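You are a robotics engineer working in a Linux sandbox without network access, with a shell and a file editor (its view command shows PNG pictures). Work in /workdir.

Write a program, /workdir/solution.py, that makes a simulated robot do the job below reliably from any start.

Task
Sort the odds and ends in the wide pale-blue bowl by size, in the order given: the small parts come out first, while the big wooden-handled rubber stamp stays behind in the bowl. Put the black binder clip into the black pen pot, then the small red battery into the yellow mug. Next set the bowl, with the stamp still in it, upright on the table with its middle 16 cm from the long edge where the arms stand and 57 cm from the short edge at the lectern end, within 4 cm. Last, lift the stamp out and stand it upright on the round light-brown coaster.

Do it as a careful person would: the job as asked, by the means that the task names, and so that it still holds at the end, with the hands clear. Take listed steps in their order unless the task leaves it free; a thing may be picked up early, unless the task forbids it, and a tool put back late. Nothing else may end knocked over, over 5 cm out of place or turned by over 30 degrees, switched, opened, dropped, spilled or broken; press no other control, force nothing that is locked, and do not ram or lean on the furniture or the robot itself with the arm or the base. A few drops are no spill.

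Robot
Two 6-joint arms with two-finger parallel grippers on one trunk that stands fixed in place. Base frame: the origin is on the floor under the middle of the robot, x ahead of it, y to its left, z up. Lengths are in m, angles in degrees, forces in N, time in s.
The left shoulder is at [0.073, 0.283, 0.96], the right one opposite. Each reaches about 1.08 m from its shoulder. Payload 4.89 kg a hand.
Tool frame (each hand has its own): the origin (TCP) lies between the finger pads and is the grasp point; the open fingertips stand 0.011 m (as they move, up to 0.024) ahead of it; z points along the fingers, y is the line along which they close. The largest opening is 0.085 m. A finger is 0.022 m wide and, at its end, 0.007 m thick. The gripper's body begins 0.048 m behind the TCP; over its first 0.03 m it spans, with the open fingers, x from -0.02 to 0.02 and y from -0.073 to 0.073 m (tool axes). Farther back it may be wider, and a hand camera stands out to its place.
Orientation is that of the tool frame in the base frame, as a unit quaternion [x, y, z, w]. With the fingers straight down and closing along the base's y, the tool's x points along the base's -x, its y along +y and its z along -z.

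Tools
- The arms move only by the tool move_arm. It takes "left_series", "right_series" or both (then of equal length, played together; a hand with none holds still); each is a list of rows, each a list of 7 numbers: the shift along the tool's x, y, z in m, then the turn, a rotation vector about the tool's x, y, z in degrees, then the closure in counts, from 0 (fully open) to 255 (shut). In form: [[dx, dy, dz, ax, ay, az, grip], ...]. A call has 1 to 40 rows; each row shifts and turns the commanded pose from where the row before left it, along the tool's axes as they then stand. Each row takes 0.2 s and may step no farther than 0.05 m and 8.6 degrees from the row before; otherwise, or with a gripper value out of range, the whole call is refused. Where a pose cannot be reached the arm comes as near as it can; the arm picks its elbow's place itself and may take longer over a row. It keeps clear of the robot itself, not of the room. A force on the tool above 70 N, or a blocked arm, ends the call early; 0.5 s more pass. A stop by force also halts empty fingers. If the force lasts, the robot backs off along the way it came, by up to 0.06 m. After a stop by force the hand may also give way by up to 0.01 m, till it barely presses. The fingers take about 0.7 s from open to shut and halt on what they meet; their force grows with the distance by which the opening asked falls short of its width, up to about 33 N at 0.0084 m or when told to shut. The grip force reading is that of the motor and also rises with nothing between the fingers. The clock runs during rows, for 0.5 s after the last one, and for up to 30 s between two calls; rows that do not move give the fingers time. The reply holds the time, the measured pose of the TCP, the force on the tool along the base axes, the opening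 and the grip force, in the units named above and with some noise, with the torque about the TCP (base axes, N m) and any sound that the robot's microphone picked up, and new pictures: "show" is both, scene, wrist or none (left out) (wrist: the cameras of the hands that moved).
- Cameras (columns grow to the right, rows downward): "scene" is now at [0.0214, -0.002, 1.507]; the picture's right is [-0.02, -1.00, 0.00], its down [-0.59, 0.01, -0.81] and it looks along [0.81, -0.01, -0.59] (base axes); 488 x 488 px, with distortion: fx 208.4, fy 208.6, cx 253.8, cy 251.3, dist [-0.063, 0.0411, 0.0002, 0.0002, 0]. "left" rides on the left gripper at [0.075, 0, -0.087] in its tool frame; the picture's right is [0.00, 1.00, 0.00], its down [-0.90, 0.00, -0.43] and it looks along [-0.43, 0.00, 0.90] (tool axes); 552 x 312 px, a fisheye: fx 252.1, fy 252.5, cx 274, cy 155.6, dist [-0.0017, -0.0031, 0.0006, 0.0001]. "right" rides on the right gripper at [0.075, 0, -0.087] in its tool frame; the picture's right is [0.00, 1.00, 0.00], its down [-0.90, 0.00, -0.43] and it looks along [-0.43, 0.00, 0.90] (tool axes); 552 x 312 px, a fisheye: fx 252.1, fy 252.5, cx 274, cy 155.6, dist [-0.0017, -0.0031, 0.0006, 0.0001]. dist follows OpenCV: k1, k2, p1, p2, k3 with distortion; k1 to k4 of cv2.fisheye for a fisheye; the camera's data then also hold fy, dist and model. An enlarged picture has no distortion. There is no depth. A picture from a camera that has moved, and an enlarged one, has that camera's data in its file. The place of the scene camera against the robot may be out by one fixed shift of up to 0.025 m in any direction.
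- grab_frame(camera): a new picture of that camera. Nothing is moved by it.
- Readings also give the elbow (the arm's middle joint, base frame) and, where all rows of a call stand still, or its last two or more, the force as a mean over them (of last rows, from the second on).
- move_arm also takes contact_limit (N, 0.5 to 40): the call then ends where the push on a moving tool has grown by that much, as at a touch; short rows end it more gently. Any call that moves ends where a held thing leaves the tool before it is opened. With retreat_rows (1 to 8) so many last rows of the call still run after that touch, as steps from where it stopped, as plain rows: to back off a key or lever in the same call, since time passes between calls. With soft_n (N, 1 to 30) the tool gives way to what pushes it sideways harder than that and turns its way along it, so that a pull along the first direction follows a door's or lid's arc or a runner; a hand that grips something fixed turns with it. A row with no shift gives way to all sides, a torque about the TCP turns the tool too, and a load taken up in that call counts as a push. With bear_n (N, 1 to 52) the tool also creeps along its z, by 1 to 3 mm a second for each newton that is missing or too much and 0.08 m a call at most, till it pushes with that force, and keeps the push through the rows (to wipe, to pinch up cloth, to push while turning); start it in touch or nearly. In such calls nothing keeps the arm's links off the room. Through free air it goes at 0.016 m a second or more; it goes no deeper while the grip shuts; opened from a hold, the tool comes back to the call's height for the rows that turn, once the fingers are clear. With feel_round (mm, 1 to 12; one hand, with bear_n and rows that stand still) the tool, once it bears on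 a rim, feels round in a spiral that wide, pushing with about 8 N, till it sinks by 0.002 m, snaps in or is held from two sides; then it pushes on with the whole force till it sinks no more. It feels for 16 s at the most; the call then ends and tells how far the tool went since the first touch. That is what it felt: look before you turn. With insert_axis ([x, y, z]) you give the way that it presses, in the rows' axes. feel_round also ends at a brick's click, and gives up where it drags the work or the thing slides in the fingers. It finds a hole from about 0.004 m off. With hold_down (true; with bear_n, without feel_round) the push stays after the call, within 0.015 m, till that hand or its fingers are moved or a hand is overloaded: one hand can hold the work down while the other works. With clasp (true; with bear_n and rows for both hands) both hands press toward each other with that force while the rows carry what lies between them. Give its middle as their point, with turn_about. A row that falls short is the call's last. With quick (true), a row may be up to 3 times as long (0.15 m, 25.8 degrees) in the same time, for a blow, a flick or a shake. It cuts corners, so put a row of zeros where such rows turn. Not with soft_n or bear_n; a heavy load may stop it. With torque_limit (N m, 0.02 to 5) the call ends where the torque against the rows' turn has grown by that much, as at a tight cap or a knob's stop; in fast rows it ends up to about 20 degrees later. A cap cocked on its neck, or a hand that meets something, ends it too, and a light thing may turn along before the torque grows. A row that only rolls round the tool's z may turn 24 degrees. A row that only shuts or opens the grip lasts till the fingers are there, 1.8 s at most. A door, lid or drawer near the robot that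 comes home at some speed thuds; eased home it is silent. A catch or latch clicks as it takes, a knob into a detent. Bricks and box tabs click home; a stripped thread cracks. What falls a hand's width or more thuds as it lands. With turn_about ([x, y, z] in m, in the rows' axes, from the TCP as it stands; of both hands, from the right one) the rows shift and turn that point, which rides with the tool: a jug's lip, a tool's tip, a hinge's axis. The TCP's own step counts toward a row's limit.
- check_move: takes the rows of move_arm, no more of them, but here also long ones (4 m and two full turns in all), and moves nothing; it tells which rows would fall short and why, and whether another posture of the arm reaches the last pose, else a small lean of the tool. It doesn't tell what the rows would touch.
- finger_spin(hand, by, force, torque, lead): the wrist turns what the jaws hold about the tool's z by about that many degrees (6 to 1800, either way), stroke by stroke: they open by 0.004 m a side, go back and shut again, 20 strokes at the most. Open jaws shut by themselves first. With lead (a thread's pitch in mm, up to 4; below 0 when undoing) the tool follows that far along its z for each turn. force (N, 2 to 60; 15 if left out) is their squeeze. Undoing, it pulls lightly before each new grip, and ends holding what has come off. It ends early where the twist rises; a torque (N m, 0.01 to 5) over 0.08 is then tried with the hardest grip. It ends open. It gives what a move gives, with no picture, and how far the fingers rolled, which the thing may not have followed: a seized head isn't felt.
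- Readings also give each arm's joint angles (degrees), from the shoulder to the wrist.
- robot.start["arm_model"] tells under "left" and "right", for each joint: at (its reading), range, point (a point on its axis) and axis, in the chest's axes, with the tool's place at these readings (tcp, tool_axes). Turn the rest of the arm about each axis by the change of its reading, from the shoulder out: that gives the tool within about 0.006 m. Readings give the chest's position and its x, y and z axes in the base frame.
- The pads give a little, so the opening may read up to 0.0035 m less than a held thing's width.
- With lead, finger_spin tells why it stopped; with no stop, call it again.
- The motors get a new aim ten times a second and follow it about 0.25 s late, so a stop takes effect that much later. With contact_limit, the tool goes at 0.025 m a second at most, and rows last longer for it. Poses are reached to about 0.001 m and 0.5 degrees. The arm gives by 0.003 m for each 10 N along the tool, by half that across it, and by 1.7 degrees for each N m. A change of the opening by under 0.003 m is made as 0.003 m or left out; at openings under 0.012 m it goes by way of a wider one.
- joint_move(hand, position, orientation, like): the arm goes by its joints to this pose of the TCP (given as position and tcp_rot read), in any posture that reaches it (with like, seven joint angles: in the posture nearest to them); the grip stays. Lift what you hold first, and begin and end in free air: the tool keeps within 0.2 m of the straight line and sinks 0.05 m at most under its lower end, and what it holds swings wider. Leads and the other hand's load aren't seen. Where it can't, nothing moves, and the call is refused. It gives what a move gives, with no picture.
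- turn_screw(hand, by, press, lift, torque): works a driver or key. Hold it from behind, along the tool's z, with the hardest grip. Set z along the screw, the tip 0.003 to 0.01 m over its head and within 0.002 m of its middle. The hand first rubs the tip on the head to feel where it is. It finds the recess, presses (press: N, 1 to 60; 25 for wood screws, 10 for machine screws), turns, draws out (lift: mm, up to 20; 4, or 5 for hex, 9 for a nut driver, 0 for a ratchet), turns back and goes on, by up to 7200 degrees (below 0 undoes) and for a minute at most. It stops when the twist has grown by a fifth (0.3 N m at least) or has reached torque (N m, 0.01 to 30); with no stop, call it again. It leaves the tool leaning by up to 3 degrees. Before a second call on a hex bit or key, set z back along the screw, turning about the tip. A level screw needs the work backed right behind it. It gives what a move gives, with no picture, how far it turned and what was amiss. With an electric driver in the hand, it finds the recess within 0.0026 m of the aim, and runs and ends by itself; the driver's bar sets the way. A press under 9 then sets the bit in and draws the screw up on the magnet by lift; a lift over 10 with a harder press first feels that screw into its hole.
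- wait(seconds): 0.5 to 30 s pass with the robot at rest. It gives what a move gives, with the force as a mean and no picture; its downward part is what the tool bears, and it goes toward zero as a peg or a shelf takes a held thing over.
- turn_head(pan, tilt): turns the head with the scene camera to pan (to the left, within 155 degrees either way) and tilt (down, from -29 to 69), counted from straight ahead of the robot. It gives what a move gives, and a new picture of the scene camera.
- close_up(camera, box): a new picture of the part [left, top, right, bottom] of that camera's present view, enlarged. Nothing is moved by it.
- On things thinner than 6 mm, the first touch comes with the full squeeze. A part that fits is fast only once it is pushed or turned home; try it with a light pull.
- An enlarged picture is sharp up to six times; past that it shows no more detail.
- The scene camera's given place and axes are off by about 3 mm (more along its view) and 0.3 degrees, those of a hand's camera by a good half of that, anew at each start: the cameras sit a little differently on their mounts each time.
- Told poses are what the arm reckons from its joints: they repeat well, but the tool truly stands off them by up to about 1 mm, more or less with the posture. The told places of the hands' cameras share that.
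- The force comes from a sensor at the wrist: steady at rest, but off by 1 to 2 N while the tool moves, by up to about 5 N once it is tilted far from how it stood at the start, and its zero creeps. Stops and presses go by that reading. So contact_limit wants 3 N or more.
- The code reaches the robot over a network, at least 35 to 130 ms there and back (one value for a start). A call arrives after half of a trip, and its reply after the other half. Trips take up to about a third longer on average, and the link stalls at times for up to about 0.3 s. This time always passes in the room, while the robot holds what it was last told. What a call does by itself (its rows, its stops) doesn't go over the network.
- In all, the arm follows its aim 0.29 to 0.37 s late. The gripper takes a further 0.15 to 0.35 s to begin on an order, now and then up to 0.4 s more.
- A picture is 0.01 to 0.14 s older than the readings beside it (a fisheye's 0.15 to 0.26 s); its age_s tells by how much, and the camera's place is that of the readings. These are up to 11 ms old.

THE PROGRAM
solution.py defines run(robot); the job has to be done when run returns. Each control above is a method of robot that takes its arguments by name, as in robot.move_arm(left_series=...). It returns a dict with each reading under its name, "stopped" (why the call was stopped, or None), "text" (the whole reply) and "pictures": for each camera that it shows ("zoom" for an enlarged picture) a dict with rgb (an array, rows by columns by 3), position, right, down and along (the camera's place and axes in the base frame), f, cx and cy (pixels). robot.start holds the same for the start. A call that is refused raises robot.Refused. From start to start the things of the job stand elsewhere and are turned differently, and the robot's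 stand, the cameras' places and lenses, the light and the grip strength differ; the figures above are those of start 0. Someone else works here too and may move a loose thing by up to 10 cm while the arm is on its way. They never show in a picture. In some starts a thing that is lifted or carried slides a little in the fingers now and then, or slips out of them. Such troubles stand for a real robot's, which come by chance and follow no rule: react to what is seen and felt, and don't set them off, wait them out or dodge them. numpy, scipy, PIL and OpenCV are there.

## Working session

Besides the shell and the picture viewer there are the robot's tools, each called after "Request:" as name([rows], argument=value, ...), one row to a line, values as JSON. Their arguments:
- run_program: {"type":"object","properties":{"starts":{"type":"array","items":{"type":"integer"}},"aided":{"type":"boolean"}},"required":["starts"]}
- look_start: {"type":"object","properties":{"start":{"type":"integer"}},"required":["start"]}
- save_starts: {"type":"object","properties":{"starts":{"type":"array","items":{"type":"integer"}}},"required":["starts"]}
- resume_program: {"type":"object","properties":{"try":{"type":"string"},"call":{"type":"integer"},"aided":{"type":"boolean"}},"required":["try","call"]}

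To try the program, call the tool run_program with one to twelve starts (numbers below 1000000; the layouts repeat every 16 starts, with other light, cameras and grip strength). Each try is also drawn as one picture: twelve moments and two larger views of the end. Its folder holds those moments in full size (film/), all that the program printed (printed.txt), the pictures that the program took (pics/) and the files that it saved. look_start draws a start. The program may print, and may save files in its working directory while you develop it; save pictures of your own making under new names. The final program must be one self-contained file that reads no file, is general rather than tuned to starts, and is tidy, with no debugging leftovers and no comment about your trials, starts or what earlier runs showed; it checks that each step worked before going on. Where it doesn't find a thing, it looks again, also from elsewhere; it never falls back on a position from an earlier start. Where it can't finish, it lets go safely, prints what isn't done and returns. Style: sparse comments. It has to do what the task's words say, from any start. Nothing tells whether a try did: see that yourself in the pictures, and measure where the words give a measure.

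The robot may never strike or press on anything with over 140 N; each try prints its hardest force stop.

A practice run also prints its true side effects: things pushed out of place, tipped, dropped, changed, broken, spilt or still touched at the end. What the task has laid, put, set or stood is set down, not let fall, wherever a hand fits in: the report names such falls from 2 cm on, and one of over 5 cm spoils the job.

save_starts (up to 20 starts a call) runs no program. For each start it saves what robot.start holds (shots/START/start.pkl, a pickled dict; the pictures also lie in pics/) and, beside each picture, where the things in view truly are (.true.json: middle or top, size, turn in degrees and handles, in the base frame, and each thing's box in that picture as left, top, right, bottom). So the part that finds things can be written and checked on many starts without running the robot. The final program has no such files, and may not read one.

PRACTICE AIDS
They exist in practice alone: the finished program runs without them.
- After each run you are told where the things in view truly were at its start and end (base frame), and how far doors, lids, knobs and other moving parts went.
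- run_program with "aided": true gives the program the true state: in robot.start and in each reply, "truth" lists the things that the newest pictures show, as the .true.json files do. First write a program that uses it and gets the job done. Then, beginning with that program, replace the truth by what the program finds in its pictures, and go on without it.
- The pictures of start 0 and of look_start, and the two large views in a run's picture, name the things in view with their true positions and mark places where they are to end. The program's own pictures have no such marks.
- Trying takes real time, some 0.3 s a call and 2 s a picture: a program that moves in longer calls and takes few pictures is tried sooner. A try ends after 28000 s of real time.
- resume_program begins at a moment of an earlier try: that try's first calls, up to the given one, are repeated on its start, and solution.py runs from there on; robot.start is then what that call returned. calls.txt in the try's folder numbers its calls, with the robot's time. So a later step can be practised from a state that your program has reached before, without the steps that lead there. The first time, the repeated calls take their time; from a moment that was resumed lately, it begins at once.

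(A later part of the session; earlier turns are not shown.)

```bash
cd /workdir; cat src/a_head.py src/d_plan.py
```

```text
"""Sort the odds and ends in the bowl: clip to the pen pot, battery to the mug,
bowl to its place on the table, stamp upright on the coaster."""
import copy
import itertools
from collections import namedtuple
from functools import cached_property

import cv2
import numpy as np
from scipy.spatial.transform import Rotation

MM = 0.001
TABLE_Z, TABLE_DEPTH = 0.75, 0.72
FROM_LONG_EDGE, FROM_SHORT_EDGE = 0.16, 0.57
X, Y, Z = np.eye(3)
DOWN = np.diag([-1.0, 1.0, -1.0])
SIDE = {"left": 1, "right": -1}
SHUT, WIDE_OPEN = 255, 0.0853
PARKING = np.array([0.42, 0.5, 1.1])
UPRIGHT = np.eye(3)
VESSELS = {"bowl", "pot", "mug"}
TARGET = {"clip": "pot", "battery": "mug", "bowl": "table", "stamp": "coaster"}

Pose = namedtuple("Pose", "p R")
Round = namedtuple("Round", "radius height inner foot floor")
ROUND = {
    "bowl": Round(0.0855, 0.064, 0.081, 0.068, 0.004),
    "pot": Round(0.041, 0.098, 0.037, 0.041, 0.004),
    "mug": Round(0.039, 0.095, 0.0345, 0.039, 0.007),
    "coaster": Round(0.050, 0.006, 0.0, 0.050, 0.006),
    "tall glass": Round(0.055, 0.160, 0.025, 0.055, 0.0),  # the glasses with a margin, as they are only to be avoided
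    "glass": Round(0.055, 0.130, 0.025, 0.055, 0.0),
}
# Rounded boxes (middle, half size of the core, radius) in mm, in each thing's own frame.
SOLID = {
    "clip": [((0, -7.5, 0), (14, 1, 6.2), 2), ((0, 2, 0), (14, 6, 4), 2), ((0, 25, 0), (5, 13, 0), 2)],
    "battery": [((0, 0, 0), (0, 19, 0), 7.2)],
    "stamp": [((0, 0, 8.5), (28, 12, 5.5), 3), ((0, 0, 30), (0, 0, 12), 8),
              ((0, 0, 47), (0, 0, 0), 11.5), ((0, 0, 61), (0, 0, 2), 15)],
}
HANDLE = (57, 0, 52), (11, 3, 24), 8  # the mug's
KNOB = np.array([0, 0, 0.062])
# The stamp's block: closing axis, width, and where (x, y, z in mm) the pads may take it.
BLOCK_FACES = [(0, 0.062, [0], [-4, 4], [9, 15]), (1, 0.030, [-19, 0, 19], [0], [9, 15]),
               (2, 0.017, [-22, 22], [-3, 3], [8.5])]
# ---------------------------------------------------------------- planning

Pinch = namedtuple("Pinch", "width gap give tips z y cost")  # give: how far the fingertips may stay short
Grasp = namedtuple("Grasp", "score hand pose hover gap width")
Aim = namedtuple("Aim", "target poses costs rise")  # without poses, the thing goes into a narrow vessel
Place = namedtuple("Place", "score pose hover")
Touch = namedtuple("Touch", "ways toward lift cost")  # lift: after the fingertips have met the thing or the floor
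Nudge = namedtuple("Nudge", "score name press motion lift")
CAMERA_AT = np.array([0.075, 0, -0.087])
CAMERA_BODY = np.array([[0.082, 0, -0.102, 0.028]])
RELEASE, BEST_PLACE = 0.0045, 4
HEADROOM = 0.16  # where nothing is known, what is this high above the table passes over glasses and the like


def without(things, *names):
    return {name: pose for name, pose in things.items() if name not in names}


def apart(a, b):
    return norm((a - b)[..., :2])


def floor_under(things, p):
    floor = np.full(p.shape[:-1], TABLE_Z)
    for name in things.keys() & ROUND.keys():
        floor = np.where(apart(p, things[name].p) < ROUND[name].radius, TABLE_Z + ROUND[name].floor, floor)
    return floor


def nearer_hand(p):
    return "left" if p[1] > -0.02 else "right"


def reach_cost(hand, poses):
    """Infinite out of reach; otherwise grows near the limits and where the wrist or the camera hangs low."""
    slack, camera = posture(hand, poses).slack, lowest(poses, CAMERA_BODY) - TABLE_Z
    cost = 40 * np.maximum(0.025 - slack, 0) + 25 * np.maximum(HEADROOM + 0.01 - wrist_height(hand, poses), 0)
    return np.where((slack > 0) & (camera > 0.015), cost + 50 * np.maximum(0.06 - camera, 0), np.inf)


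def plan_view(hand, now, things, target, distance, balls, unlike=(), reverse=False):
    """A pose from which the hand's camera looks down on the target, from another side than along the unlike sights."""
    tilt, toward, spin, raised = grid([0, 10, 20, 30, 42, 55], range(0, 360, 30), range(0, 360, 20), [2, 12, 24])
    keep = (tilt > 0) | (toward == 0)
    tilt, toward, spin, raised = tilt[keep], toward[keep], spin[keep], raised[keep]
    sight = leaning(tilt, toward)
    R = swing(-Z, sight) @ turn(Z, spin) @ DOWN @ turn(Y, raised)
    rays = target - sight[:, None] * np.arange(0.006, 0.15, 0.008)[:, None]
    blocked = sum(distance_to(name, things[name], rays).min(1) < 0.004 for name in things.keys() & VESSELS)
    best, least = None, np.inf
    for farther in (0, 0.04, 0.09, 0.16):
        poses = Pose(target - sight * (distance + farther) - R @ CAMERA_AT, R)
        cost = reach_cost(hand, poses) + tilt / 12 + 22 * farther + np.abs(raised - 12) / 40 + 4 * blocked
        cost += np.abs(posture(hand, poses).roll - posture(hand, now).roll) / 250 + angle(R[..., 2], -Z) / 60
        for other in unlike:
            cost += np.maximum(30 - angle(sight, other), 0) / 3
        if reverse:
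            cost += 3 * (1 + R[..., 0] @ now.R[:, 0])
        cost += 40 * np.maximum(TABLE_Z + HEADROOM - lowest(poses, balls[::5]), 0)
        order = np.argsort(cost)[:120]
        some = pick_out(poses, order)
        clear = (clearance(some, balls, things) > 0.02) & (lowest(some, balls) > TABLE_Z + 0.11)
        for i in order[clear & np.isfinite(cost[order])][:1]:
            if cost[i] < least:
                best, least = pick_out(poses, i), cost[i]
    return best


def rim_pinches(pose):
    shape, (around,) = ROUND["bowl"], grid(range(0, 360, 10))
    slope = np.degrees(np.arctan2(shape.radius - shape.foot, shape.height))
    z = leaning(np.full_like(around, slope), around)
    rim = heading(around) * (shape.radius + shape.inner) / 2 + shape.height * Z
    return [Pinch(0.005, 0.025, 0.0085, apply(pose, rim + 0.038 * z), z, heading(around), 0 * around)]


def face_pinches(width, gap, give, y, points, depth, pitches, rolls, costs):
    """Pinches across two faces with the normal y, the fingertips going that deep past each of the points."""
    if abs(y[2]) > 0.75:
        return []
    pitch, roll, i = grid(pitches, rolls, range(len(points)))
    down, i = unit(-Z + y * y[2]), i.astype(int)
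    z = turn(y, pitch) @ turn(np.cross(y, down), roll) @ down
    cost = np.abs(pitch) / 60 + np.abs(roll) * (0.015 + width) + costs[i]
    return [Pinch(width, gap, give, points[i] + depth * z, z, np.tile(y, (len(z), 1)), cost)]


def stamp_pinches(pose):
    """By the knob, or, where the stamp has fallen over, by its block too."""
    fallen = pose.R[2, 2] < 0.9
    lean, toward = grid([0, 15, *range(25, 150 if fallen else 70, 8)], range(0, 360, 15))
    z, y = leaning(lean, toward) @ pose.R.T, heading(toward + 90) @ pose.R.T
    found = [Pinch(0.030, 0.05, 0.019, apply(pose, KNOB + 0.024 * z @ pose.R), z, y, 2 * np.abs(y[:, 2]))]
    for axis, width, *spots in BLOCK_FACES if fallen else []:
        points = apply(pose, np.column_stack(grid(*spots)) * MM)
        found += face_pinches(width, width + 0.016, 0.004, pose.R[:, axis], points, 0.007,
                              range(-63, 64, 7), (-14, 0, 14), np.full(len(points), 0.5))
    return found


def pinches_along(pose, width, y, offsets, depth, roll=16, cost=0.0, play=0.011):
    points = pose.p + offsets[:, None] * MM * pose.R[:, 1]
    return face_pinches(width, width + play, 0.0085, y, points, depth, range(-48, 49, 4), range(-roll, roll + 1, 4),
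                        cost + (offsets / 20) ** 2)


def battery_pinches(pose):
    if abs(pose.R[2, 1]) < 0.9:
        return pinches_along(pose, 0.0143, unit(np.cross(pose.R[:, 1], Z)), np.arange(-22, 23, 2), 0.009)
    closings = heading(np.arange(0, 180, 20))
    return [pinch for y in closings for pinch in pinches_along(pose, 0.0143, y, np.zeros(1), 0.009)]


def clip_pinches(pose):
    """By the body's flanks or ends, or across the wire loop."""
    x, _, z = pose.R.T
    found = pinches_along(pose, 0.016, z, np.arange(-8, 1, 2), 0.008)
    for play, cost in ((0.011, 0), (0.005, 3)):
        found += pinches_along(pose, 0.032, x, np.arange(-6, 9, 2), 0.008, 16, cost, play)
        found += pinches_along(pose, 0.0145, x, np.arange(25, 32, 3), 0.006, 4, cost, play)
    return found


def fingertip_ways(width, point, depth, closings):
    return [way for y in closings for way in face_pinches(width, 0.008, 0.006, y, point[None], depth,
                                                          range(-40, 41, 8), range(-40, 41, 5), np.zeros(1))]


def touches(name, pose, floor):
    """Ways to shift a thing: the stamp by its knob, the battery straddled lest it roll, the clip by a side."""
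    if name == "stamp":
        return [Touch(stamp_pinches(pose), None, 0.004, 0)]
    if name == "battery":
        across = unit(np.cross(pose.R[:, 1] + MM * X, Z))
        astride = fingertip_ways(0.008, pose.p, -0.005, [across])
        return [Touch(astride, toward, -0.0012, cost) for toward, cost in ((across, 0), (-across, 0), (None, 5))]
    closings = heading(np.degrees(np.arctan2(pose.R[1, 0], pose.R[0, 0])) + np.array([0, 90]))
    found, balls = [], placed(pose, thing_balls(name))
    for normal in np.vstack([pose.R.T, -pose.R.T]):
        if abs(normal[2]) < 0.5:
            out = unit(normal * [1, 1, 0])
            height = floor + (0.009 if normal @ pose.R[:, 1] > 0.9 else 0.002)  # in front, above the loop
            far = ((balls[:, :3] - pose.p) @ out + balls[:, 3])[balls[:, 2] + balls[:, 3] > height].max() + 0.014
            spot = on_table(pose.p + far * out, height - TABLE_Z)
            found.append(Touch(fingertip_ways(0.0, spot, 0.0, closings), -out, 0.0015, 100 * (far - 0.025)))
    return found


def pinches(name, pose):
    return {"clip": clip_pinches, "battery": battery_pinches, "bowl": rim_pinches, "stamp": stamp_pinches}[name](pose)


def withdrawn(name, poses, balls):
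    """Where the hand stands before it comes to a thing, and after it has left it."""
    z = poses.R[..., 2]
    out = unit(Z - z) if name == "stamp" else -z
    rise = np.maximum(TABLE_Z + 0.105 - lowest(poses, balls), 0.05) / np.maximum(out[..., 2], 0.3)
    return shifted(poses, out * rise[..., None])


def plan_grasps(hand, name, things, ways, count, missed, least_room=-0.002):
    """The best grasps, by their clearance on the way in and by the arm's reach, and unlike those that missed."""
    target, others, grasps = things[name], without(things, name), []
    floor = TABLE_Z if name == "bowl" else floor_under(others, target.p)
    for width, gap, give, tips, z, y, cost in ways:
        balls = hand_balls(gap)
        tips, cost = np.vstack([tips, tips]), np.tile(cost, 2)
        R = frame(np.vstack([z, z]), np.vstack([y, -y]))
        z = R[..., 2]
        poses = Pose(tips - z * tip_depth(width), R)
        sunk = floor + 0.002 + tip_depth(width) - tip_depth(gap) - lowest(poses, balls)
        back = np.maximum(sunk, 0) / np.maximum(-z[:, 2], 0.1)
        poses = shifted(poses, -z * back[:, None])
        hover = withdrawn(name, poses, balls)
        cost = cost + reach_cost(hand, poses) + reach_cost(hand, hover) + 150 * np.maximum(back - 0.004, 0)
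        cost += np.abs(posture(hand, poses).roll) / 500
        for other in missed:
            cost += 2 * (norm(poses.p - other.p) < 0.006) * (angle(z, other.R[:, 2]) < 10)
        ok = np.flatnonzero(np.isfinite(cost) & (back < give) & (z[:, 2] < -0.3))
        wanted = 0.012 if name in ("bowl", "stamp") else 0.007
        room = np.minimum(clearance(pick_out(poses, ok), balls, others), wanted)
        value = room / wanted * 7 - cost[ok]
        order = np.argsort(-value)[:max(150, 3 * count)]
        ok, room = ok[order], room[order]
        for k in (0.1, 0.25, 0.45, 0.7, 1):
            way = shifted(pick_out(poses, ok), k * (hover.p - poses.p)[ok])
            room = np.minimum(room, clearance(way, balls, others))
        if name in SOLID and gap > width:
            room = np.minimum(room, 10 * clearance(pick_out(poses, ok), balls, {name: target}) - 0.003)
        room = np.minimum(room, wrist_clearance(hand, pick_out(poses, ok), others) - 0.01)
        grasps += [Grasp(r / wanted * 7 - cost[i], hand, pick_out(poses, i), pick_out(hover, i), gap, width)
                   for i, r in zip(ok, room) if r > least_room]
    return sorted(grasps, key=lambda g: -g.score)[:count]


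def ease(hand, name, things):
    """Roughly, how well a small thing can be taken where it lies, and how much room it has."""
    pose = things[name]
    ways = [Pinch(*way[:3], *(a[::7] for a in way[3:])) for way in pinches(name, pose)]
    grasps = plan_grasps(hand, name, things, ways, 1, [], -0.02)
    room = clearance(pose, thing_balls(name), without(things, name))
    return max([grasp.score for grasp in grasps] + [-20]) + 100 * min(room, 0.03)


def nudges(name, things, allowed, tried):
    """Ways to shift and turn a thing along clear paths, unlike those that were tried."""
    pose, others = things[name], without(things, name)
    twists = [0] if name == "battery" else range(-40, 41, 20)
    toward, length, twist = grid(range(0, 360, 20), (0.015, 0.03, 0.045), twists)
    shifts = heading(toward) * length[:, None]

    def motions(k=1.0):
        R = turn(Z, k * twist)
        return Pose(pose.p + k * shifts - R @ pose.p, R)

    def room_along(start, balls, obstacles):
        return np.array([clearance(compose(motions(k), start), balls, obstacles) for k in (0, 0.3, 0.6, 1)])

    room = room_along(pose, thing_balls(name), without(others, "battery") if name == "clip" else others)
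    clear = (room.min(0) > min(room[0, 0], 0.002) - 0.002) & (room[-1] > 0.004) & allowed(pose.p + 2 * shifts)
    shifts, twist = shifts[clear], twist[clear]
    options = [Nudge(-np.inf, name, None, motion, 0) for motion in map(Pose, *motions())]
    for hand, touch in itertools.product(SIDE if options else [], touches(name, pose, floor_under(others, pose.p))):
        for press in plan_grasps(hand, name, things, touch.ways, 8, []):
            ends = compose(motions(), press.pose)
            ways = ends.p - press.pose.p
            askew = 0 if touch.toward is None else angle(ways, turn(Z, twist / 2) @ touch.toward) + np.abs(twist) / 2
            free = room_along(press.pose, hand_balls(press.gap), others).min(0)
            value = press.score + 1000 * np.minimum(free - 0.004, 0) - 20 * norm(shifts) - np.abs(twist) / 40
            value -= touch.cost + reach_cost(hand, ends) + np.maximum(askew - 20, 0) / 5
            value -= 4 * sum(norm(press.pose.p - other.p) < 0.008 for other in tried)
            able = (free > -0.002) & (askew < 45) & (name == "stamp" or np.abs(twist) < 1500 * norm(ways))
            options = [Nudge(v, name, press, old.motion, touch.lift) if v > old.score and ok else old
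                       for v, ok, old in zip(value, able, options)]
    return sorted((nudge for nudge in options if nudge.press), key=lambda nudge: -nudge.score)[:80]


def plan_nudge(taker, name, things, options):
    """Of these nudges, the one after which the hand gets at the small thing best."""
    now, best = ease(taker, name, things), None
    for nudge in options:
        gain = ease(taker, name, {**things, nudge.name: compose(nudge.motion, things[nudge.name])}) - now
        if gain > 0.5 and (not best or nudge.score + gain > best.score):
            best = nudge._replace(score=nudge.score + gain)
    return best


def plan_insertion(hand, now, name, held, width, things, vessel):
    """The pose that takes the held thing deepest into a vessel too narrow for the whole hand."""
    shape, at = ROUND[vessel], things[vessel].p
    balls = with_load(width + RELEASE, name, held)
    load = thing_balls(name)
    lean, toward, yaw = grid([0, 8, 16, 24, 32, 42], range(0, 360, 30), range(0, 360, 20))
    keep = (lean > 0) | (toward == 0)
    R = swing(-Z, leaning(lean[keep], toward[keep])) @ turn(Z, yaw[keep]) @ DOWN
    rough = Pose(at + shape.height * Z - 0.02 * R[..., 2], R)
    R = R[posture(hand, rough).slack > -0.02]
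    if not len(R):
        return None
    points = balls[:, :3] @ np.swapaxes(R, 1, 2)
    low = points[:, -len(load):, :2]
    middle = (low.min(1) + low.max(1)) / 2
    tips = R[:, :2, 2] * 0.005
    best = None
    for share in (0, 0.35, 0.7, 1):
        centre = middle + share * (tips - middle)
        outward = norm(points[..., :2] - centre[:, None]) + balls[:, 3] - (shape.inner - 0.003)
        spare = -outward[:, -len(load):].max(1)
        bulge = np.sqrt(np.maximum((balls[:, 3] + 0.003) ** 2 - np.maximum(balls[:, 3] + 0.003 - outward, 0) ** 2, 0))
        height = np.where(outward > 0, shape.height + bulge - points[..., 2], 0).max(1)
        bottom = (points[..., 2] - balls[:, 3]).min(1)
        height = np.maximum(height, shape.floor + 0.003 - bottom)
        poses = Pose(at + np.column_stack([-centre, height]), R)
        hover = shifted(poses, np.maximum(shape.height + 0.025 - height - bottom, 0)[:, None] * Z)
        fall = compose(poses, held).p[:, 2] - at[2] - shape.floor
        cost = 100 * fall + reach_cost(hand, poses) + reach_cost(hand, hover) + angle(R[..., 2], -Z) / 60
        cost += np.abs(posture(hand, poses).roll - posture(hand, now).roll) / 300 + 600 * np.maximum(0.002 - spare, 0)
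        order = np.argsort(cost)[:40]
        some = pick_out(poses, order)
        others = without(things, vessel, name)
        clear = np.minimum(clearance(some, balls, others), wrist_clearance(hand, some, others)) > 0.008
        for i in order[clear & np.isfinite(cost[order]) & (spare[order] > -0.002)][:1]:
            if best is None or -cost[i] > best.score:
                best = Place(-cost[i], pick_out(poses, i), pick_out(hover, i))
    return best


def plan_setting(hand, name, held, gap, things, wanted, costs, rise):
    """The best of the wanted poses (with their costs) for setting the held thing down."""
    poses = compose(wanted, inverse(held))
    hover = shifted(poses, rise * Z)
    cost = costs + reach_cost(hand, poses) + reach_cost(hand, hover)
    order = np.argsort(cost)[:80]
    order = order[np.isfinite(cost[order])]
    if not len(order):
        return None
    others = without(things, name, *(["coaster"] if name == "stamp" else []), *(["stamp"] if name == "bowl" else []))
    some, balls = pick_out(poses, order), with_load(gap, name, held)
    room = np.minimum(clearance(some, balls, others), clearance(pick_out(hover, order), balls, others))
    room = np.minimum(room, wrist_clearance(hand, some, others) - 0.01)
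    above = lowest(some, hand_balls(gap)) > floor_under(without(things, name), wanted.p[order]) + 0.0015
    value = np.where(above & (room > 0.004), BEST_PLACE * np.minimum(room / 0.02, 1) - cost[order], -np.inf)
    i = order[np.argmax(value)]
    return Place(value.max(), pick_out(poses, i), pick_out(hover, i)) if np.isfinite(value.max()) else None


def plan_placing(name, grasp, held, things, aim):
    if aim.poses:
        return plan_setting(grasp.hand, name, held, grasp.gap, things, aim.poses, aim.costs, aim.rise)
    return plan_insertion(grasp.hand, grasp.hover, name, held, grasp.width, things, aim.target)


def within_reach(hand, pose):
    base = np.array([0.06, 0.42 * SIDE[hand], pose.p[2]])
    for _ in range(30):
        if posture(hand, pose).slack > 0.003:
            break
        pose = shifted(pose, 0.005 * unit(base - pose.p))
    return pose


def plan_route(hand, start, goal, balls, things, heights, margin=0.015):
    """Corners of a way up, across and down, at the first of these heights that is clear."""
    best = None
    ends = min(clearance(start, balls, things), clearance(goal, balls, things))
    for height in heights:
        for swerve in (0, 0.06, -0.06, 0.12, -0.12):
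            corners = [start, goal]
            if swerve:
                half = pick_out(between(hand, start, goal, [0.5]), 0)
                corners.insert(1, shifted(half, swerve * unit(np.cross(Z, goal.p - start.p))))
            raised = [shifted(c, max(TABLE_Z + height - lowest(c, balls), 0) * Z) for c in corners]
            sag = max(TABLE_Z + height - lowest(route(hand, raised, 0.05, 15), balls).min(), 0)
            corners = [start, *(within_reach(hand, shifted(c, sag * Z)) for c in raised), goal]
            way = route(hand, corners, 0.012, 6)
            room = min(clearance(way, balls, things).min(), wrist_clearance(hand, way, things).min(),
                       lowest(way, balls).min() - TABLE_Z + 0.01)
            if posture(hand, way).slack.min() < -0.004:
                room -= 0.1
            if room > min(margin, ends - 0.002):
                return corners
            if best is None or room > best[0]:
                best = room, corners
    return best[1]
```

```bash
cd /workdir; cat src/c_match.py src/dev_log.py src/dev_drop.py
```

```text
# ---------------------------------------------------------------- matching

Fit = namedtuple("Fit", "pose outline colour")
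SLIDES, RESTS, FLOATS, FREE = np.array([[1, 1, 0, 0, 0, 0], [1, 1, 0, 0, 0, 1], [1, 1, 1, 0, 0, 0], [1] * 6])


def match(looks, pictures, poses, blur, stride=1):
    """How well outline and colours, each from 0 to 1, agree with the pictures at each of these poses."""
    lines = Lines(*(a[::stride] for a in looks.lines))
    sums = np.zeros((1 + len(looks.patches), 3, len(poses.p)))
    for picture in pictures:
        eye = ((picture.position - poses.p)[:, None] @ poses.R)[:, 0]
        lens = (picture.lens @ poses.R).astype(np.float32)
        origin = ((poses.p - picture.position) @ picture.lens.T).astype(np.float32)
        sigma = blur * picture.f / np.median(norm(eye))

        def facing(at, normal):
            return eye @ normal.T > dot(at, normal)

        def imaged(vectors):
            return (lens.reshape(-1, 3) @ vectors.T.astype(np.float32)).reshape(len(lens), 3, -1).swapaxes(0, 1)

        def pixels(at):
            u, v, depth = imaged(at) + origin.T[..., None]
            depth = np.maximum(depth, 0.01)
            return u / depth, v / depth

        left, right = facing(lines.at, lines.left), facing(lines.at, lines.right)
        shown = np.choose(lines.kind, [left != right, left | right, left & right, True])
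        some = shown.any(0)
        u, v = pixels(lines.at[some])
        du, dv, dz = imaged(lines.along[some])
        du, dv = du - u * dz, dv - v * dz
        length = np.hypot(du, dv) + 1e-3
        cos, sin, free = picture.sample("edges", sigma, u, v)
        weight = shown[:, some] * length / picture.f
        agree = (cos * (du * du - dv * dv) + sin * 2 * du * dv) / length ** 2
        sums[0] += (weight * agree * free).sum(1), (weight * free).sum(1), weight.sum(1)
        for total, patch in zip(sums[1:], looks.patches):
            at, normal = patch.at[::stride], patch.normal[::stride]
            weight = np.maximum(eye @ normal.T - dot(at, normal), 0) / norm(eye)[:, None]
            value, free = picture.sample(patch.colour, sigma / 2, *pixels(at))
            total += (weight * value).sum(1), (weight * free).sum(1), weight.sum(1)
    outline = sums[0, 0] / np.maximum(sums[0, 1], looks.needed * sums[0, 2] + 1e-6)
    value, free, whole = sums[1:].sum(0)
    return Fit(poses, outline, np.minimum(value / np.maximum(free, 0.5 * whole + 1e-6), looks.plenty))


def merit(fit):
    return fit.outline + fit.colour


def refine(looks, pictures, poses, step, freedom, finest=0.0004, possible=None):
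    """Climbs from each of the poses, in steps that shrink with the blur; returns the best fit."""
    random, at = np.random.default_rng(0), looks.lines.at
    pivot = (at.min(0) + at.max(0)) / 2
    size, tries = norm(at - pivot).mean(), 10 * freedom.sum()
    while True:
        for reach in (0.7, 0.5, 0.35, 0.25)[:2 + freedom.sum() // 3]:
            n = len(poses.p)
            moves = random.normal(size=(n, tries, 6)) * freedom * step * reach * random.uniform(0.2, 1.3, (n, tries, 1))
            moves[:, 0] = 0
            turns = Rotation.from_rotvec(moves[..., 3:].reshape(-1, 3) / size).as_matrix()
            R = turns.reshape(n, tries, 3, 3) @ poses.R[:, None]
            p = (poses.p + poses.R @ pivot)[:, None] + moves[..., :3] - R @ pivot
            tried = Pose(p.reshape(-1, 3), R.reshape(-1, 3, 3))
            fits = match(looks, pictures, tried, 0.7 * step)
            score = merit(fits) + (possible(tried) if possible else 0)
            best = score.reshape(n, tries).argmax(1) + np.arange(n) * tries
            poses = pick_out(tried, best)
        best = best[np.argsort(-score[best])]
        if step <= finest:
            return Fit(pick_out(tried, best[0]), fits.outline[best[0]], fits.colour[best[0]])
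        poses, step = pick_out(tried, best[:max(2, 2 * n // 3)]), max(step / 2, finest)


def search(looks, pictures, poses, step, freedom, keep=8, **options):
    """Refines the likeliest of many poses that lie about a step apart."""
    stride = 1 + 2 * (len(looks.lines.at) // 200)
    score = np.concatenate([merit(match(looks, pictures, pick_out(poses, slice(i, i + 2000)), 0.7 * step, stride))
                            for i in range(0, len(poses.p), 2000)])
    likely = pick_out(poses, np.argsort(-score)[:60 * keep])
    chosen, left = [], np.ones(len(likely.p), bool)
    while left.any() and len(chosen) < keep:
        i = left.argmax()
        chosen.append(i)
        left &= (norm(likely.p - likely.p[i]) > 2.5 * step) | (np.abs(likely.R - likely.R[i]).max((1, 2)) > 0.45)
    return refine(looks, pictures, pick_out(likely, chosen), step, freedom, **options)


def spread(places, turns):
    return Pose(np.repeat(places, len(turns), 0), np.tile(turns, (len(places), 1, 1)))


def disc(middle, radius, step):
    x, y = grid(*[np.arange(-radius, radius + step / 2, step)] * 2)
    return middle + np.column_stack([x, y, 0 * x])[np.hypot(x, y) <= radius]


def single(pose):
    return Pose(pose.p[None], pose.R[None])


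def resting(name):
    """The ways in which a small thing lies still on a level floor."""
    tips = {"clip": [(X, -7), (X, 90)], "battery": [(X, 0)], "stamp": [(X, 0), (X, 90), (Y, 105)]}[name]
    return np.array([turn(Z, yaw) @ turn(*tip) for tip in tips for yaw in range(0, 360, 15)])


def any_way(name):
    axis, spins = {"clip": (Y, range(0, 180, 30)), "battery": (Y, [0]), "stamp": (Z, range(0, 180, 30))}[name]
    rise, yaw, spin = grid(range(-20, 81, 20) if name != "battery" else range(-80, 81, 20), range(0, 360, 20), spins)
    return swing(axis + 1e-3, leaning(rise + 90, yaw)) @ turn(axis, spin)


def lying(name, places, turns, lift=0.0):
    """Poses with the thing's middle over the places and its lowest point on them."""
    balls = thing_balls(name)
    middle = turns @ balls[:, :3].mean(0) * [1, 1, 0]
    offsets = (lift - lowest(Pose(0 * middle, turns), balls))[:, None] * Z - middle
    poses = spread(places, turns)
    return shifted(poses, np.tile(offsets, (len(places), 1)))


def middle_of(name, pose):
    return apply(pose, thing_balls(name)[:, :3]).mean(0)


LEAST = {"table": (0.35, 0.65), "bowl": (0.28, 0.55), "pot": (0.38, 0.5), "mug": (0.25, 0.55), "coaster": (0.3, 0.7),
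         "tall glass": (0.45, 0), "glass": (0.45, 0), "clip": (0.36, 0.42), "battery": (0.3, 0.3), "stamp": (0.2, 0.65)}


def credible(name, fit, share=1.0):
    return fit is not None and fit.outline >= share * LEAST[name][0] and fit.colour >= share * LEAST[name][1]


def fit_round(name, picture, middle, radius, allowed):
    places = disc(on_table(middle), radius, 0.008)
    places = places[picture.shows(places + ROUND[name].height / 2 * Z) & allowed(places)]
    return search(LOOKS[name], [picture], spread(places, UPRIGHT[None]), 0.008, SLIDES, 12) if len(places) else None


def handle_turn(picture, at):
    """The mug's turn, by the narrow yellow strip of its handle as seen from above."""
    yaws = np.arange(0, 360, 3.0)
    spots = picture.project(at + 0.078 * Z + heading(yaws)[:, None] * np.array([[0.05], [0.056], [0.062]]))
    yellow = picture.sample("yellow", 4, spots[..., 0], spots[..., 1])[0].mean(1)
    strip = sum(np.roll(yellow, k) for k in range(-3, 4))
    return turn(Z, yaws[np.argmax(strip - np.maximum(np.roll(strip, 7), np.roll(strip, -7)))])


def fit_table(pictures, middle):
    poses = spread(disc(middle, 0.3, 0.015), turn(Z, np.arange(-12, 12.1, 2.0)))
    return search(LOOKS["table"], pictures, poses, 0.015, RESTS, finest=0.001)


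def floor_spots(things, middle, radius, step):
    spots = disc(middle, radius, step)
    return np.column_stack([spots[:, :2], floor_under(things, spots)])


def spots_like(name, picture, things, middle, radius, allowed):
    """Up to three places in the open that are worth a closer look."""
    for vessel in things.keys() & VESSELS:
        picture = picture.masked(apply(things[vessel], LOOKS[vessel].lines.at))
    places = floor_spots(things, middle, radius, 0.007)
    places = places[picture.shows(places) & allowed(places)]
    for _ in range(3):
        if len(places):
            fit = search(LOOKS[name], [picture], lying(name, places, resting(name)), 0.005, RESTS, 24)
            spot = on_table(middle_of(name, fit.pose))
            places = places[apart(places, spot) > 0.05]
            if credible(name, fit, 0.75):
                yield spot


def fit_small(name, pictures, things, middle, radius):
    """The thing lying level on whatever is there, unless a leaning pose fits clearly better."""
    balls, solid = thing_balls(name), without(things, name, "clip", "battery")
    corners = balls[np.unique(np.argmax(balls[:, :3] @ np.array(grid(*[(-1, 1)] * 3)), 0))]

    def possible(poses, farthest=1.0):
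        room = clearance(poses, corners, solid)
        return (room > -0.004) & (room < farthest) & (lowest(poses, corners) > TABLE_Z - 0.004)

    def best_of(places, turns, step, freedom, farthest=1.0):
        poses = lying(name, places, turns)
        keep = possible(poses, farthest)
        poses = pick_out(poses, keep) if keep.any() else poses
        return search(LOOKS[name], pictures, poses, step, freedom, 12, possible=possible)

    level = best_of(floor_spots(things, middle, radius, 0.005), resting(name), 0.004, RESTS)
    near = floor_spots(things, middle_of(name, level.pose), 0.024, 0.008)
    fits = [best_of(np.vstack([near, near + 0.01 * Z]), any_way(name), 0.006, FREE)]
    if not credible(name, level, 1.3):
        fits.append(best_of(floor_spots(things, middle, radius, 0.008), any_way(name), 0.006, FREE, 0.004))
    better = [fit for fit in fits if merit(fit) > merit(level) + 0.1 and fit.outline > level.outline]
    return max(better, key=merit, default=level)
import pickle as _pickle, time as _time, builtins as _b
_out = []
def _log(*a):
    if not _out: _out.append(open('out.txt', 'w'))
    _b.print(*a, file=_out[0], flush=True)
def _r(v, k=1e3, n=1): return np.round(np.asarray(v, float) * k, n).tolist()
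class _Spy:
    def __init__(self, robot):
        self._r = robot; self.Refused = robot.Refused; self.start = robot.start; self._n = 0; self.tag = ''; self.t = 0
        self._f = open('log.pkl', 'wb'); self.truth = {}; self.job = None; self._keep('start', {}, robot.start)
    def _keep(self, name, kw, r):
        short = {'binder clip':'clip','pen pot':'pot','rechargeable cell':'battery','rinsing bowl':'bowl','rubber stamp':'stamp','water glass':'glass','meeting table':'table'}
        self.t = r.get('t', self.t)
        for t in r.get('truth') or []:
            n = short.get(t['name'], t['name'])
            if 'centre' in t and n in self.truth and np.linalg.norm(np.subtract(self.truth[n]['centre'], t['centre'])) > .003:
                _log('   ~ truth', n, self.truth[n]['centre'], '->', t['centre'], t.get('yaw'), t.get('tilt'), 'call', self._n)
            self.truth[n] = t
        if r.get('stopped'): _log('   ~ stopped', self._n, r['stopped'][:110])
        for l in r.get('text', '').split('\n'):
            if 'sound' in l or 'heard' in l or 'out of reach' in l: _log('   ~', self._n, l[:160])
        _pickle.dump(dict(n=self._n, call=name, kw=kw, tag=self.tag, reply={k: v for k, v in r.items() if k != 'pictures'},
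                          pics={c: {k: v for k, v in p.items() if k != 'rgb'} | {'png': cv2.imencode('.png', p['rgb'])[1]} for c, p in (r.get('pictures') or {}).items()},
                          truth=dict(self.truth), things={k: tuple(v) for k, v in self.job.things.items()} if self.job else {},
                          error=dict(self.job.scout.eyes.error) if self.job else {}), self._f); self._f.flush()
    def __getattr__(self, name):
        def call(**kw):
            r = getattr(self._r, name)(**kw); self._n += 1; self._keep(name, kw, r); return r
        return call
_spy = []
def _err(name, pose):
    t = _spy[0].truth.get(name)
    if not t: return ''
    if name == 'table': return 'rel top %s yaw %.1f' % (_r((pose.p - t['top'])[:2]), np.degrees(np.arctan2(pose.R[1, 0], pose.R[0, 0])))
    c = np.array(t['centre']); p = apply(pose, np.array([{'clip': [0, .0145, 0], 'stamp': [0, 0, .0385]}.get(name, [0, 0, 0.])]))[0]
    if name == 'mug': c = c - .0185 * heading(t['yaw'])
    return 'err %s' % _r((p - c)[:3 if name in SOLID else 2])
_credible = credible
def credible(name, fit, share=1.0):
    ok = _credible(name, fit, share)
    line = (name, 'none') if fit is None else (name, 'ok ' if ok else 'NO ', '%.2f %.2f' % fit[1:], _r(fit.pose.p, 1, 3), 'tilt %.0f' % angle(fit.pose.R[:, 2], Z) if name in SOLID else '', _err(name, fit.pose))
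    if line != getattr(credible, 'last', None): _log('      ', _spy[0]._n, *line)
    credible.last = line
    return ok
def _wrap(cls, name, show=lambda r: ''):
    f = getattr(cls, name)
    def g(self, *a, **k):
        text = name + ' ' + ' '.join(x for x in a if isinstance(x, str)); old = _spy[0].tag; _spy[0].tag = text
        _log('%5.1f #%d' % (_spy[0].t, _spy[0]._n), text); t0 = _time.process_time()
        try: r = f(self, *a, **k)
        except Exception as e:
            _log('   !!', text, type(e).__name__, e if isinstance(e, Stuck) else ''); raise
        finally: _spy[0].tag = old
        s = show(r) if show(r) else ''
        if s: _log('    ->', text, s, 'cpu %.1f' % (_time.process_time() - t0))
        return r
    setattr(cls, name, g)
for _n in ('find_table', 'find_round', 'look_into_bowl', 'look_into', 'look_at', 'survey'): _wrap(Scout, _n)
for _n in ('take', 'push', 'move_aside', 'deliver', 'back_off', 'look_ahead', 'fell'): _wrap(Job, _n)
for _n in ('unmoved', 'insert', 'set_down'): _wrap(Job, _n, lambda r: '' if r else 'FALSE')
_choose = Job.choose
def _choose2(self, name, aim, things):
    t0 = _time.process_time(); s, g = _choose(self, name, aim, things)
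    if things is self.things: _log('    -> choose', name, aim.target, 'NONE' if g is None else '%s score %.1f/%.1f at %s z %s w %.3f' % (g.hand, g.score, s, _r(g.pose.p, 1, 3), _r(g.pose.R[:, 2], 1, 2), g.width), 'cpu %.1f' % (_time.process_time() - t0))
    return s, g
Job.choose = _choose2
_free = Job.way_to_free
def _free2(self, name, grasp):
    t0 = _time.process_time(); d = _free(self, name, grasp)
    if d: _log('    -> choose drag', d.name, d.press.hand, 'score %.1f/%.1f' % (d.press.score, d.score), 'z', _r(d.press.pose.R[:, 2], 1, 2), 'by', _r(compose(d.motion, self.things[d.name]).p - self.things[d.name].p), 'twist %.0f' % np.degrees(np.arctan2(d.motion.R[1, 0], d.motion.R[0, 0])), 'lift', d.lift, 'cpu %.1f' % (_time.process_time() - t0))
    return d
Job.way_to_free = _free2
_cal = Eyes.calibrate
def _calibrate(self, hand, *a):
    _cal(self, hand, *a); _log('    calibrated', hand, None if self.error[hand] is None else _r(self.error[hand]))
Eyes.calibrate = _calibrate
_shut = Arms.shut
def _shut2(self, hand, width):
    _shut(self, hand, width); _log('    shut', self.gap(hand))
Arms.shut = _shut2
_init = Job.__init__
def _init2(self, robot):
    _init(self, robot); robot.job = self
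Job.__init__ = _init2
_run = run
def run(robot):
    _spy[:] = [_Spy(robot)]; _out.clear(); t0 = _time.process_time()
    try: _run(_spy[0])
    finally: _log('end t', _spy[0].t, 'calls', _spy[0]._n, 'cpu %.0f' % (_time.process_time() - t0))
_SALT = 1; _OVER = 'bowl'
_fault = {}
_deliver = Job.deliver
def _deliver2(self, name, aim, grasp):
    rng = _fault['rng']; hand = grasp.hand; arms = self.arms
    if name in _fault['drops'] and aim.target == TARGET[name]:
        _fault['drops'].remove(name); load = arms.load[hand]
        over = _OVER if _OVER != 'target' else TARGET[name]
        r = .06 * np.sqrt(rng.uniform()) if over == 'bowl' else rng.uniform(.045, .07)
        for _ in range(30):
            spot = on_table(self.things[over].p + heading(rng.uniform(0, 360)) * r, .125 if over == 'bowl' else .15)
            goal = Pose(spot, turn(Z, rng.uniform(-90, 90)) @ DOWN)
            if posture(hand, goal).slack > .005: break
        self.scout.go(hand, goal, (0.11, .17))
        _log('   FAULT drop', name, _r(spot))
        arms.state = arms.robot.move_arm(**{hand + '_series': [[0] * 6 + [int(SHUT * (1 - (load.gap + .012) / WIDE_OPEN))]] * 4}); arms.load[hand] = None
        raise Lost(name, compose(arms.pose(hand), load.held))
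    return _deliver(self, name, aim, grasp)
Job.deliver = _deliver2
def _work(self):
    seed = int(abs(self.arms.robot.start['pictures']['scene']['position'][0]) * 1e5 + self.arms.robot.start['pictures']['scene']['f'] * 10) + _SALT
    _fault.update(rng=np.random.default_rng(seed), drops=['clip', 'clip', 'battery', 'battery'])
    self.scout.survey(); self.see_to('clip'); self.see_to('battery')
Job.work = _work
TRIES = 11
```

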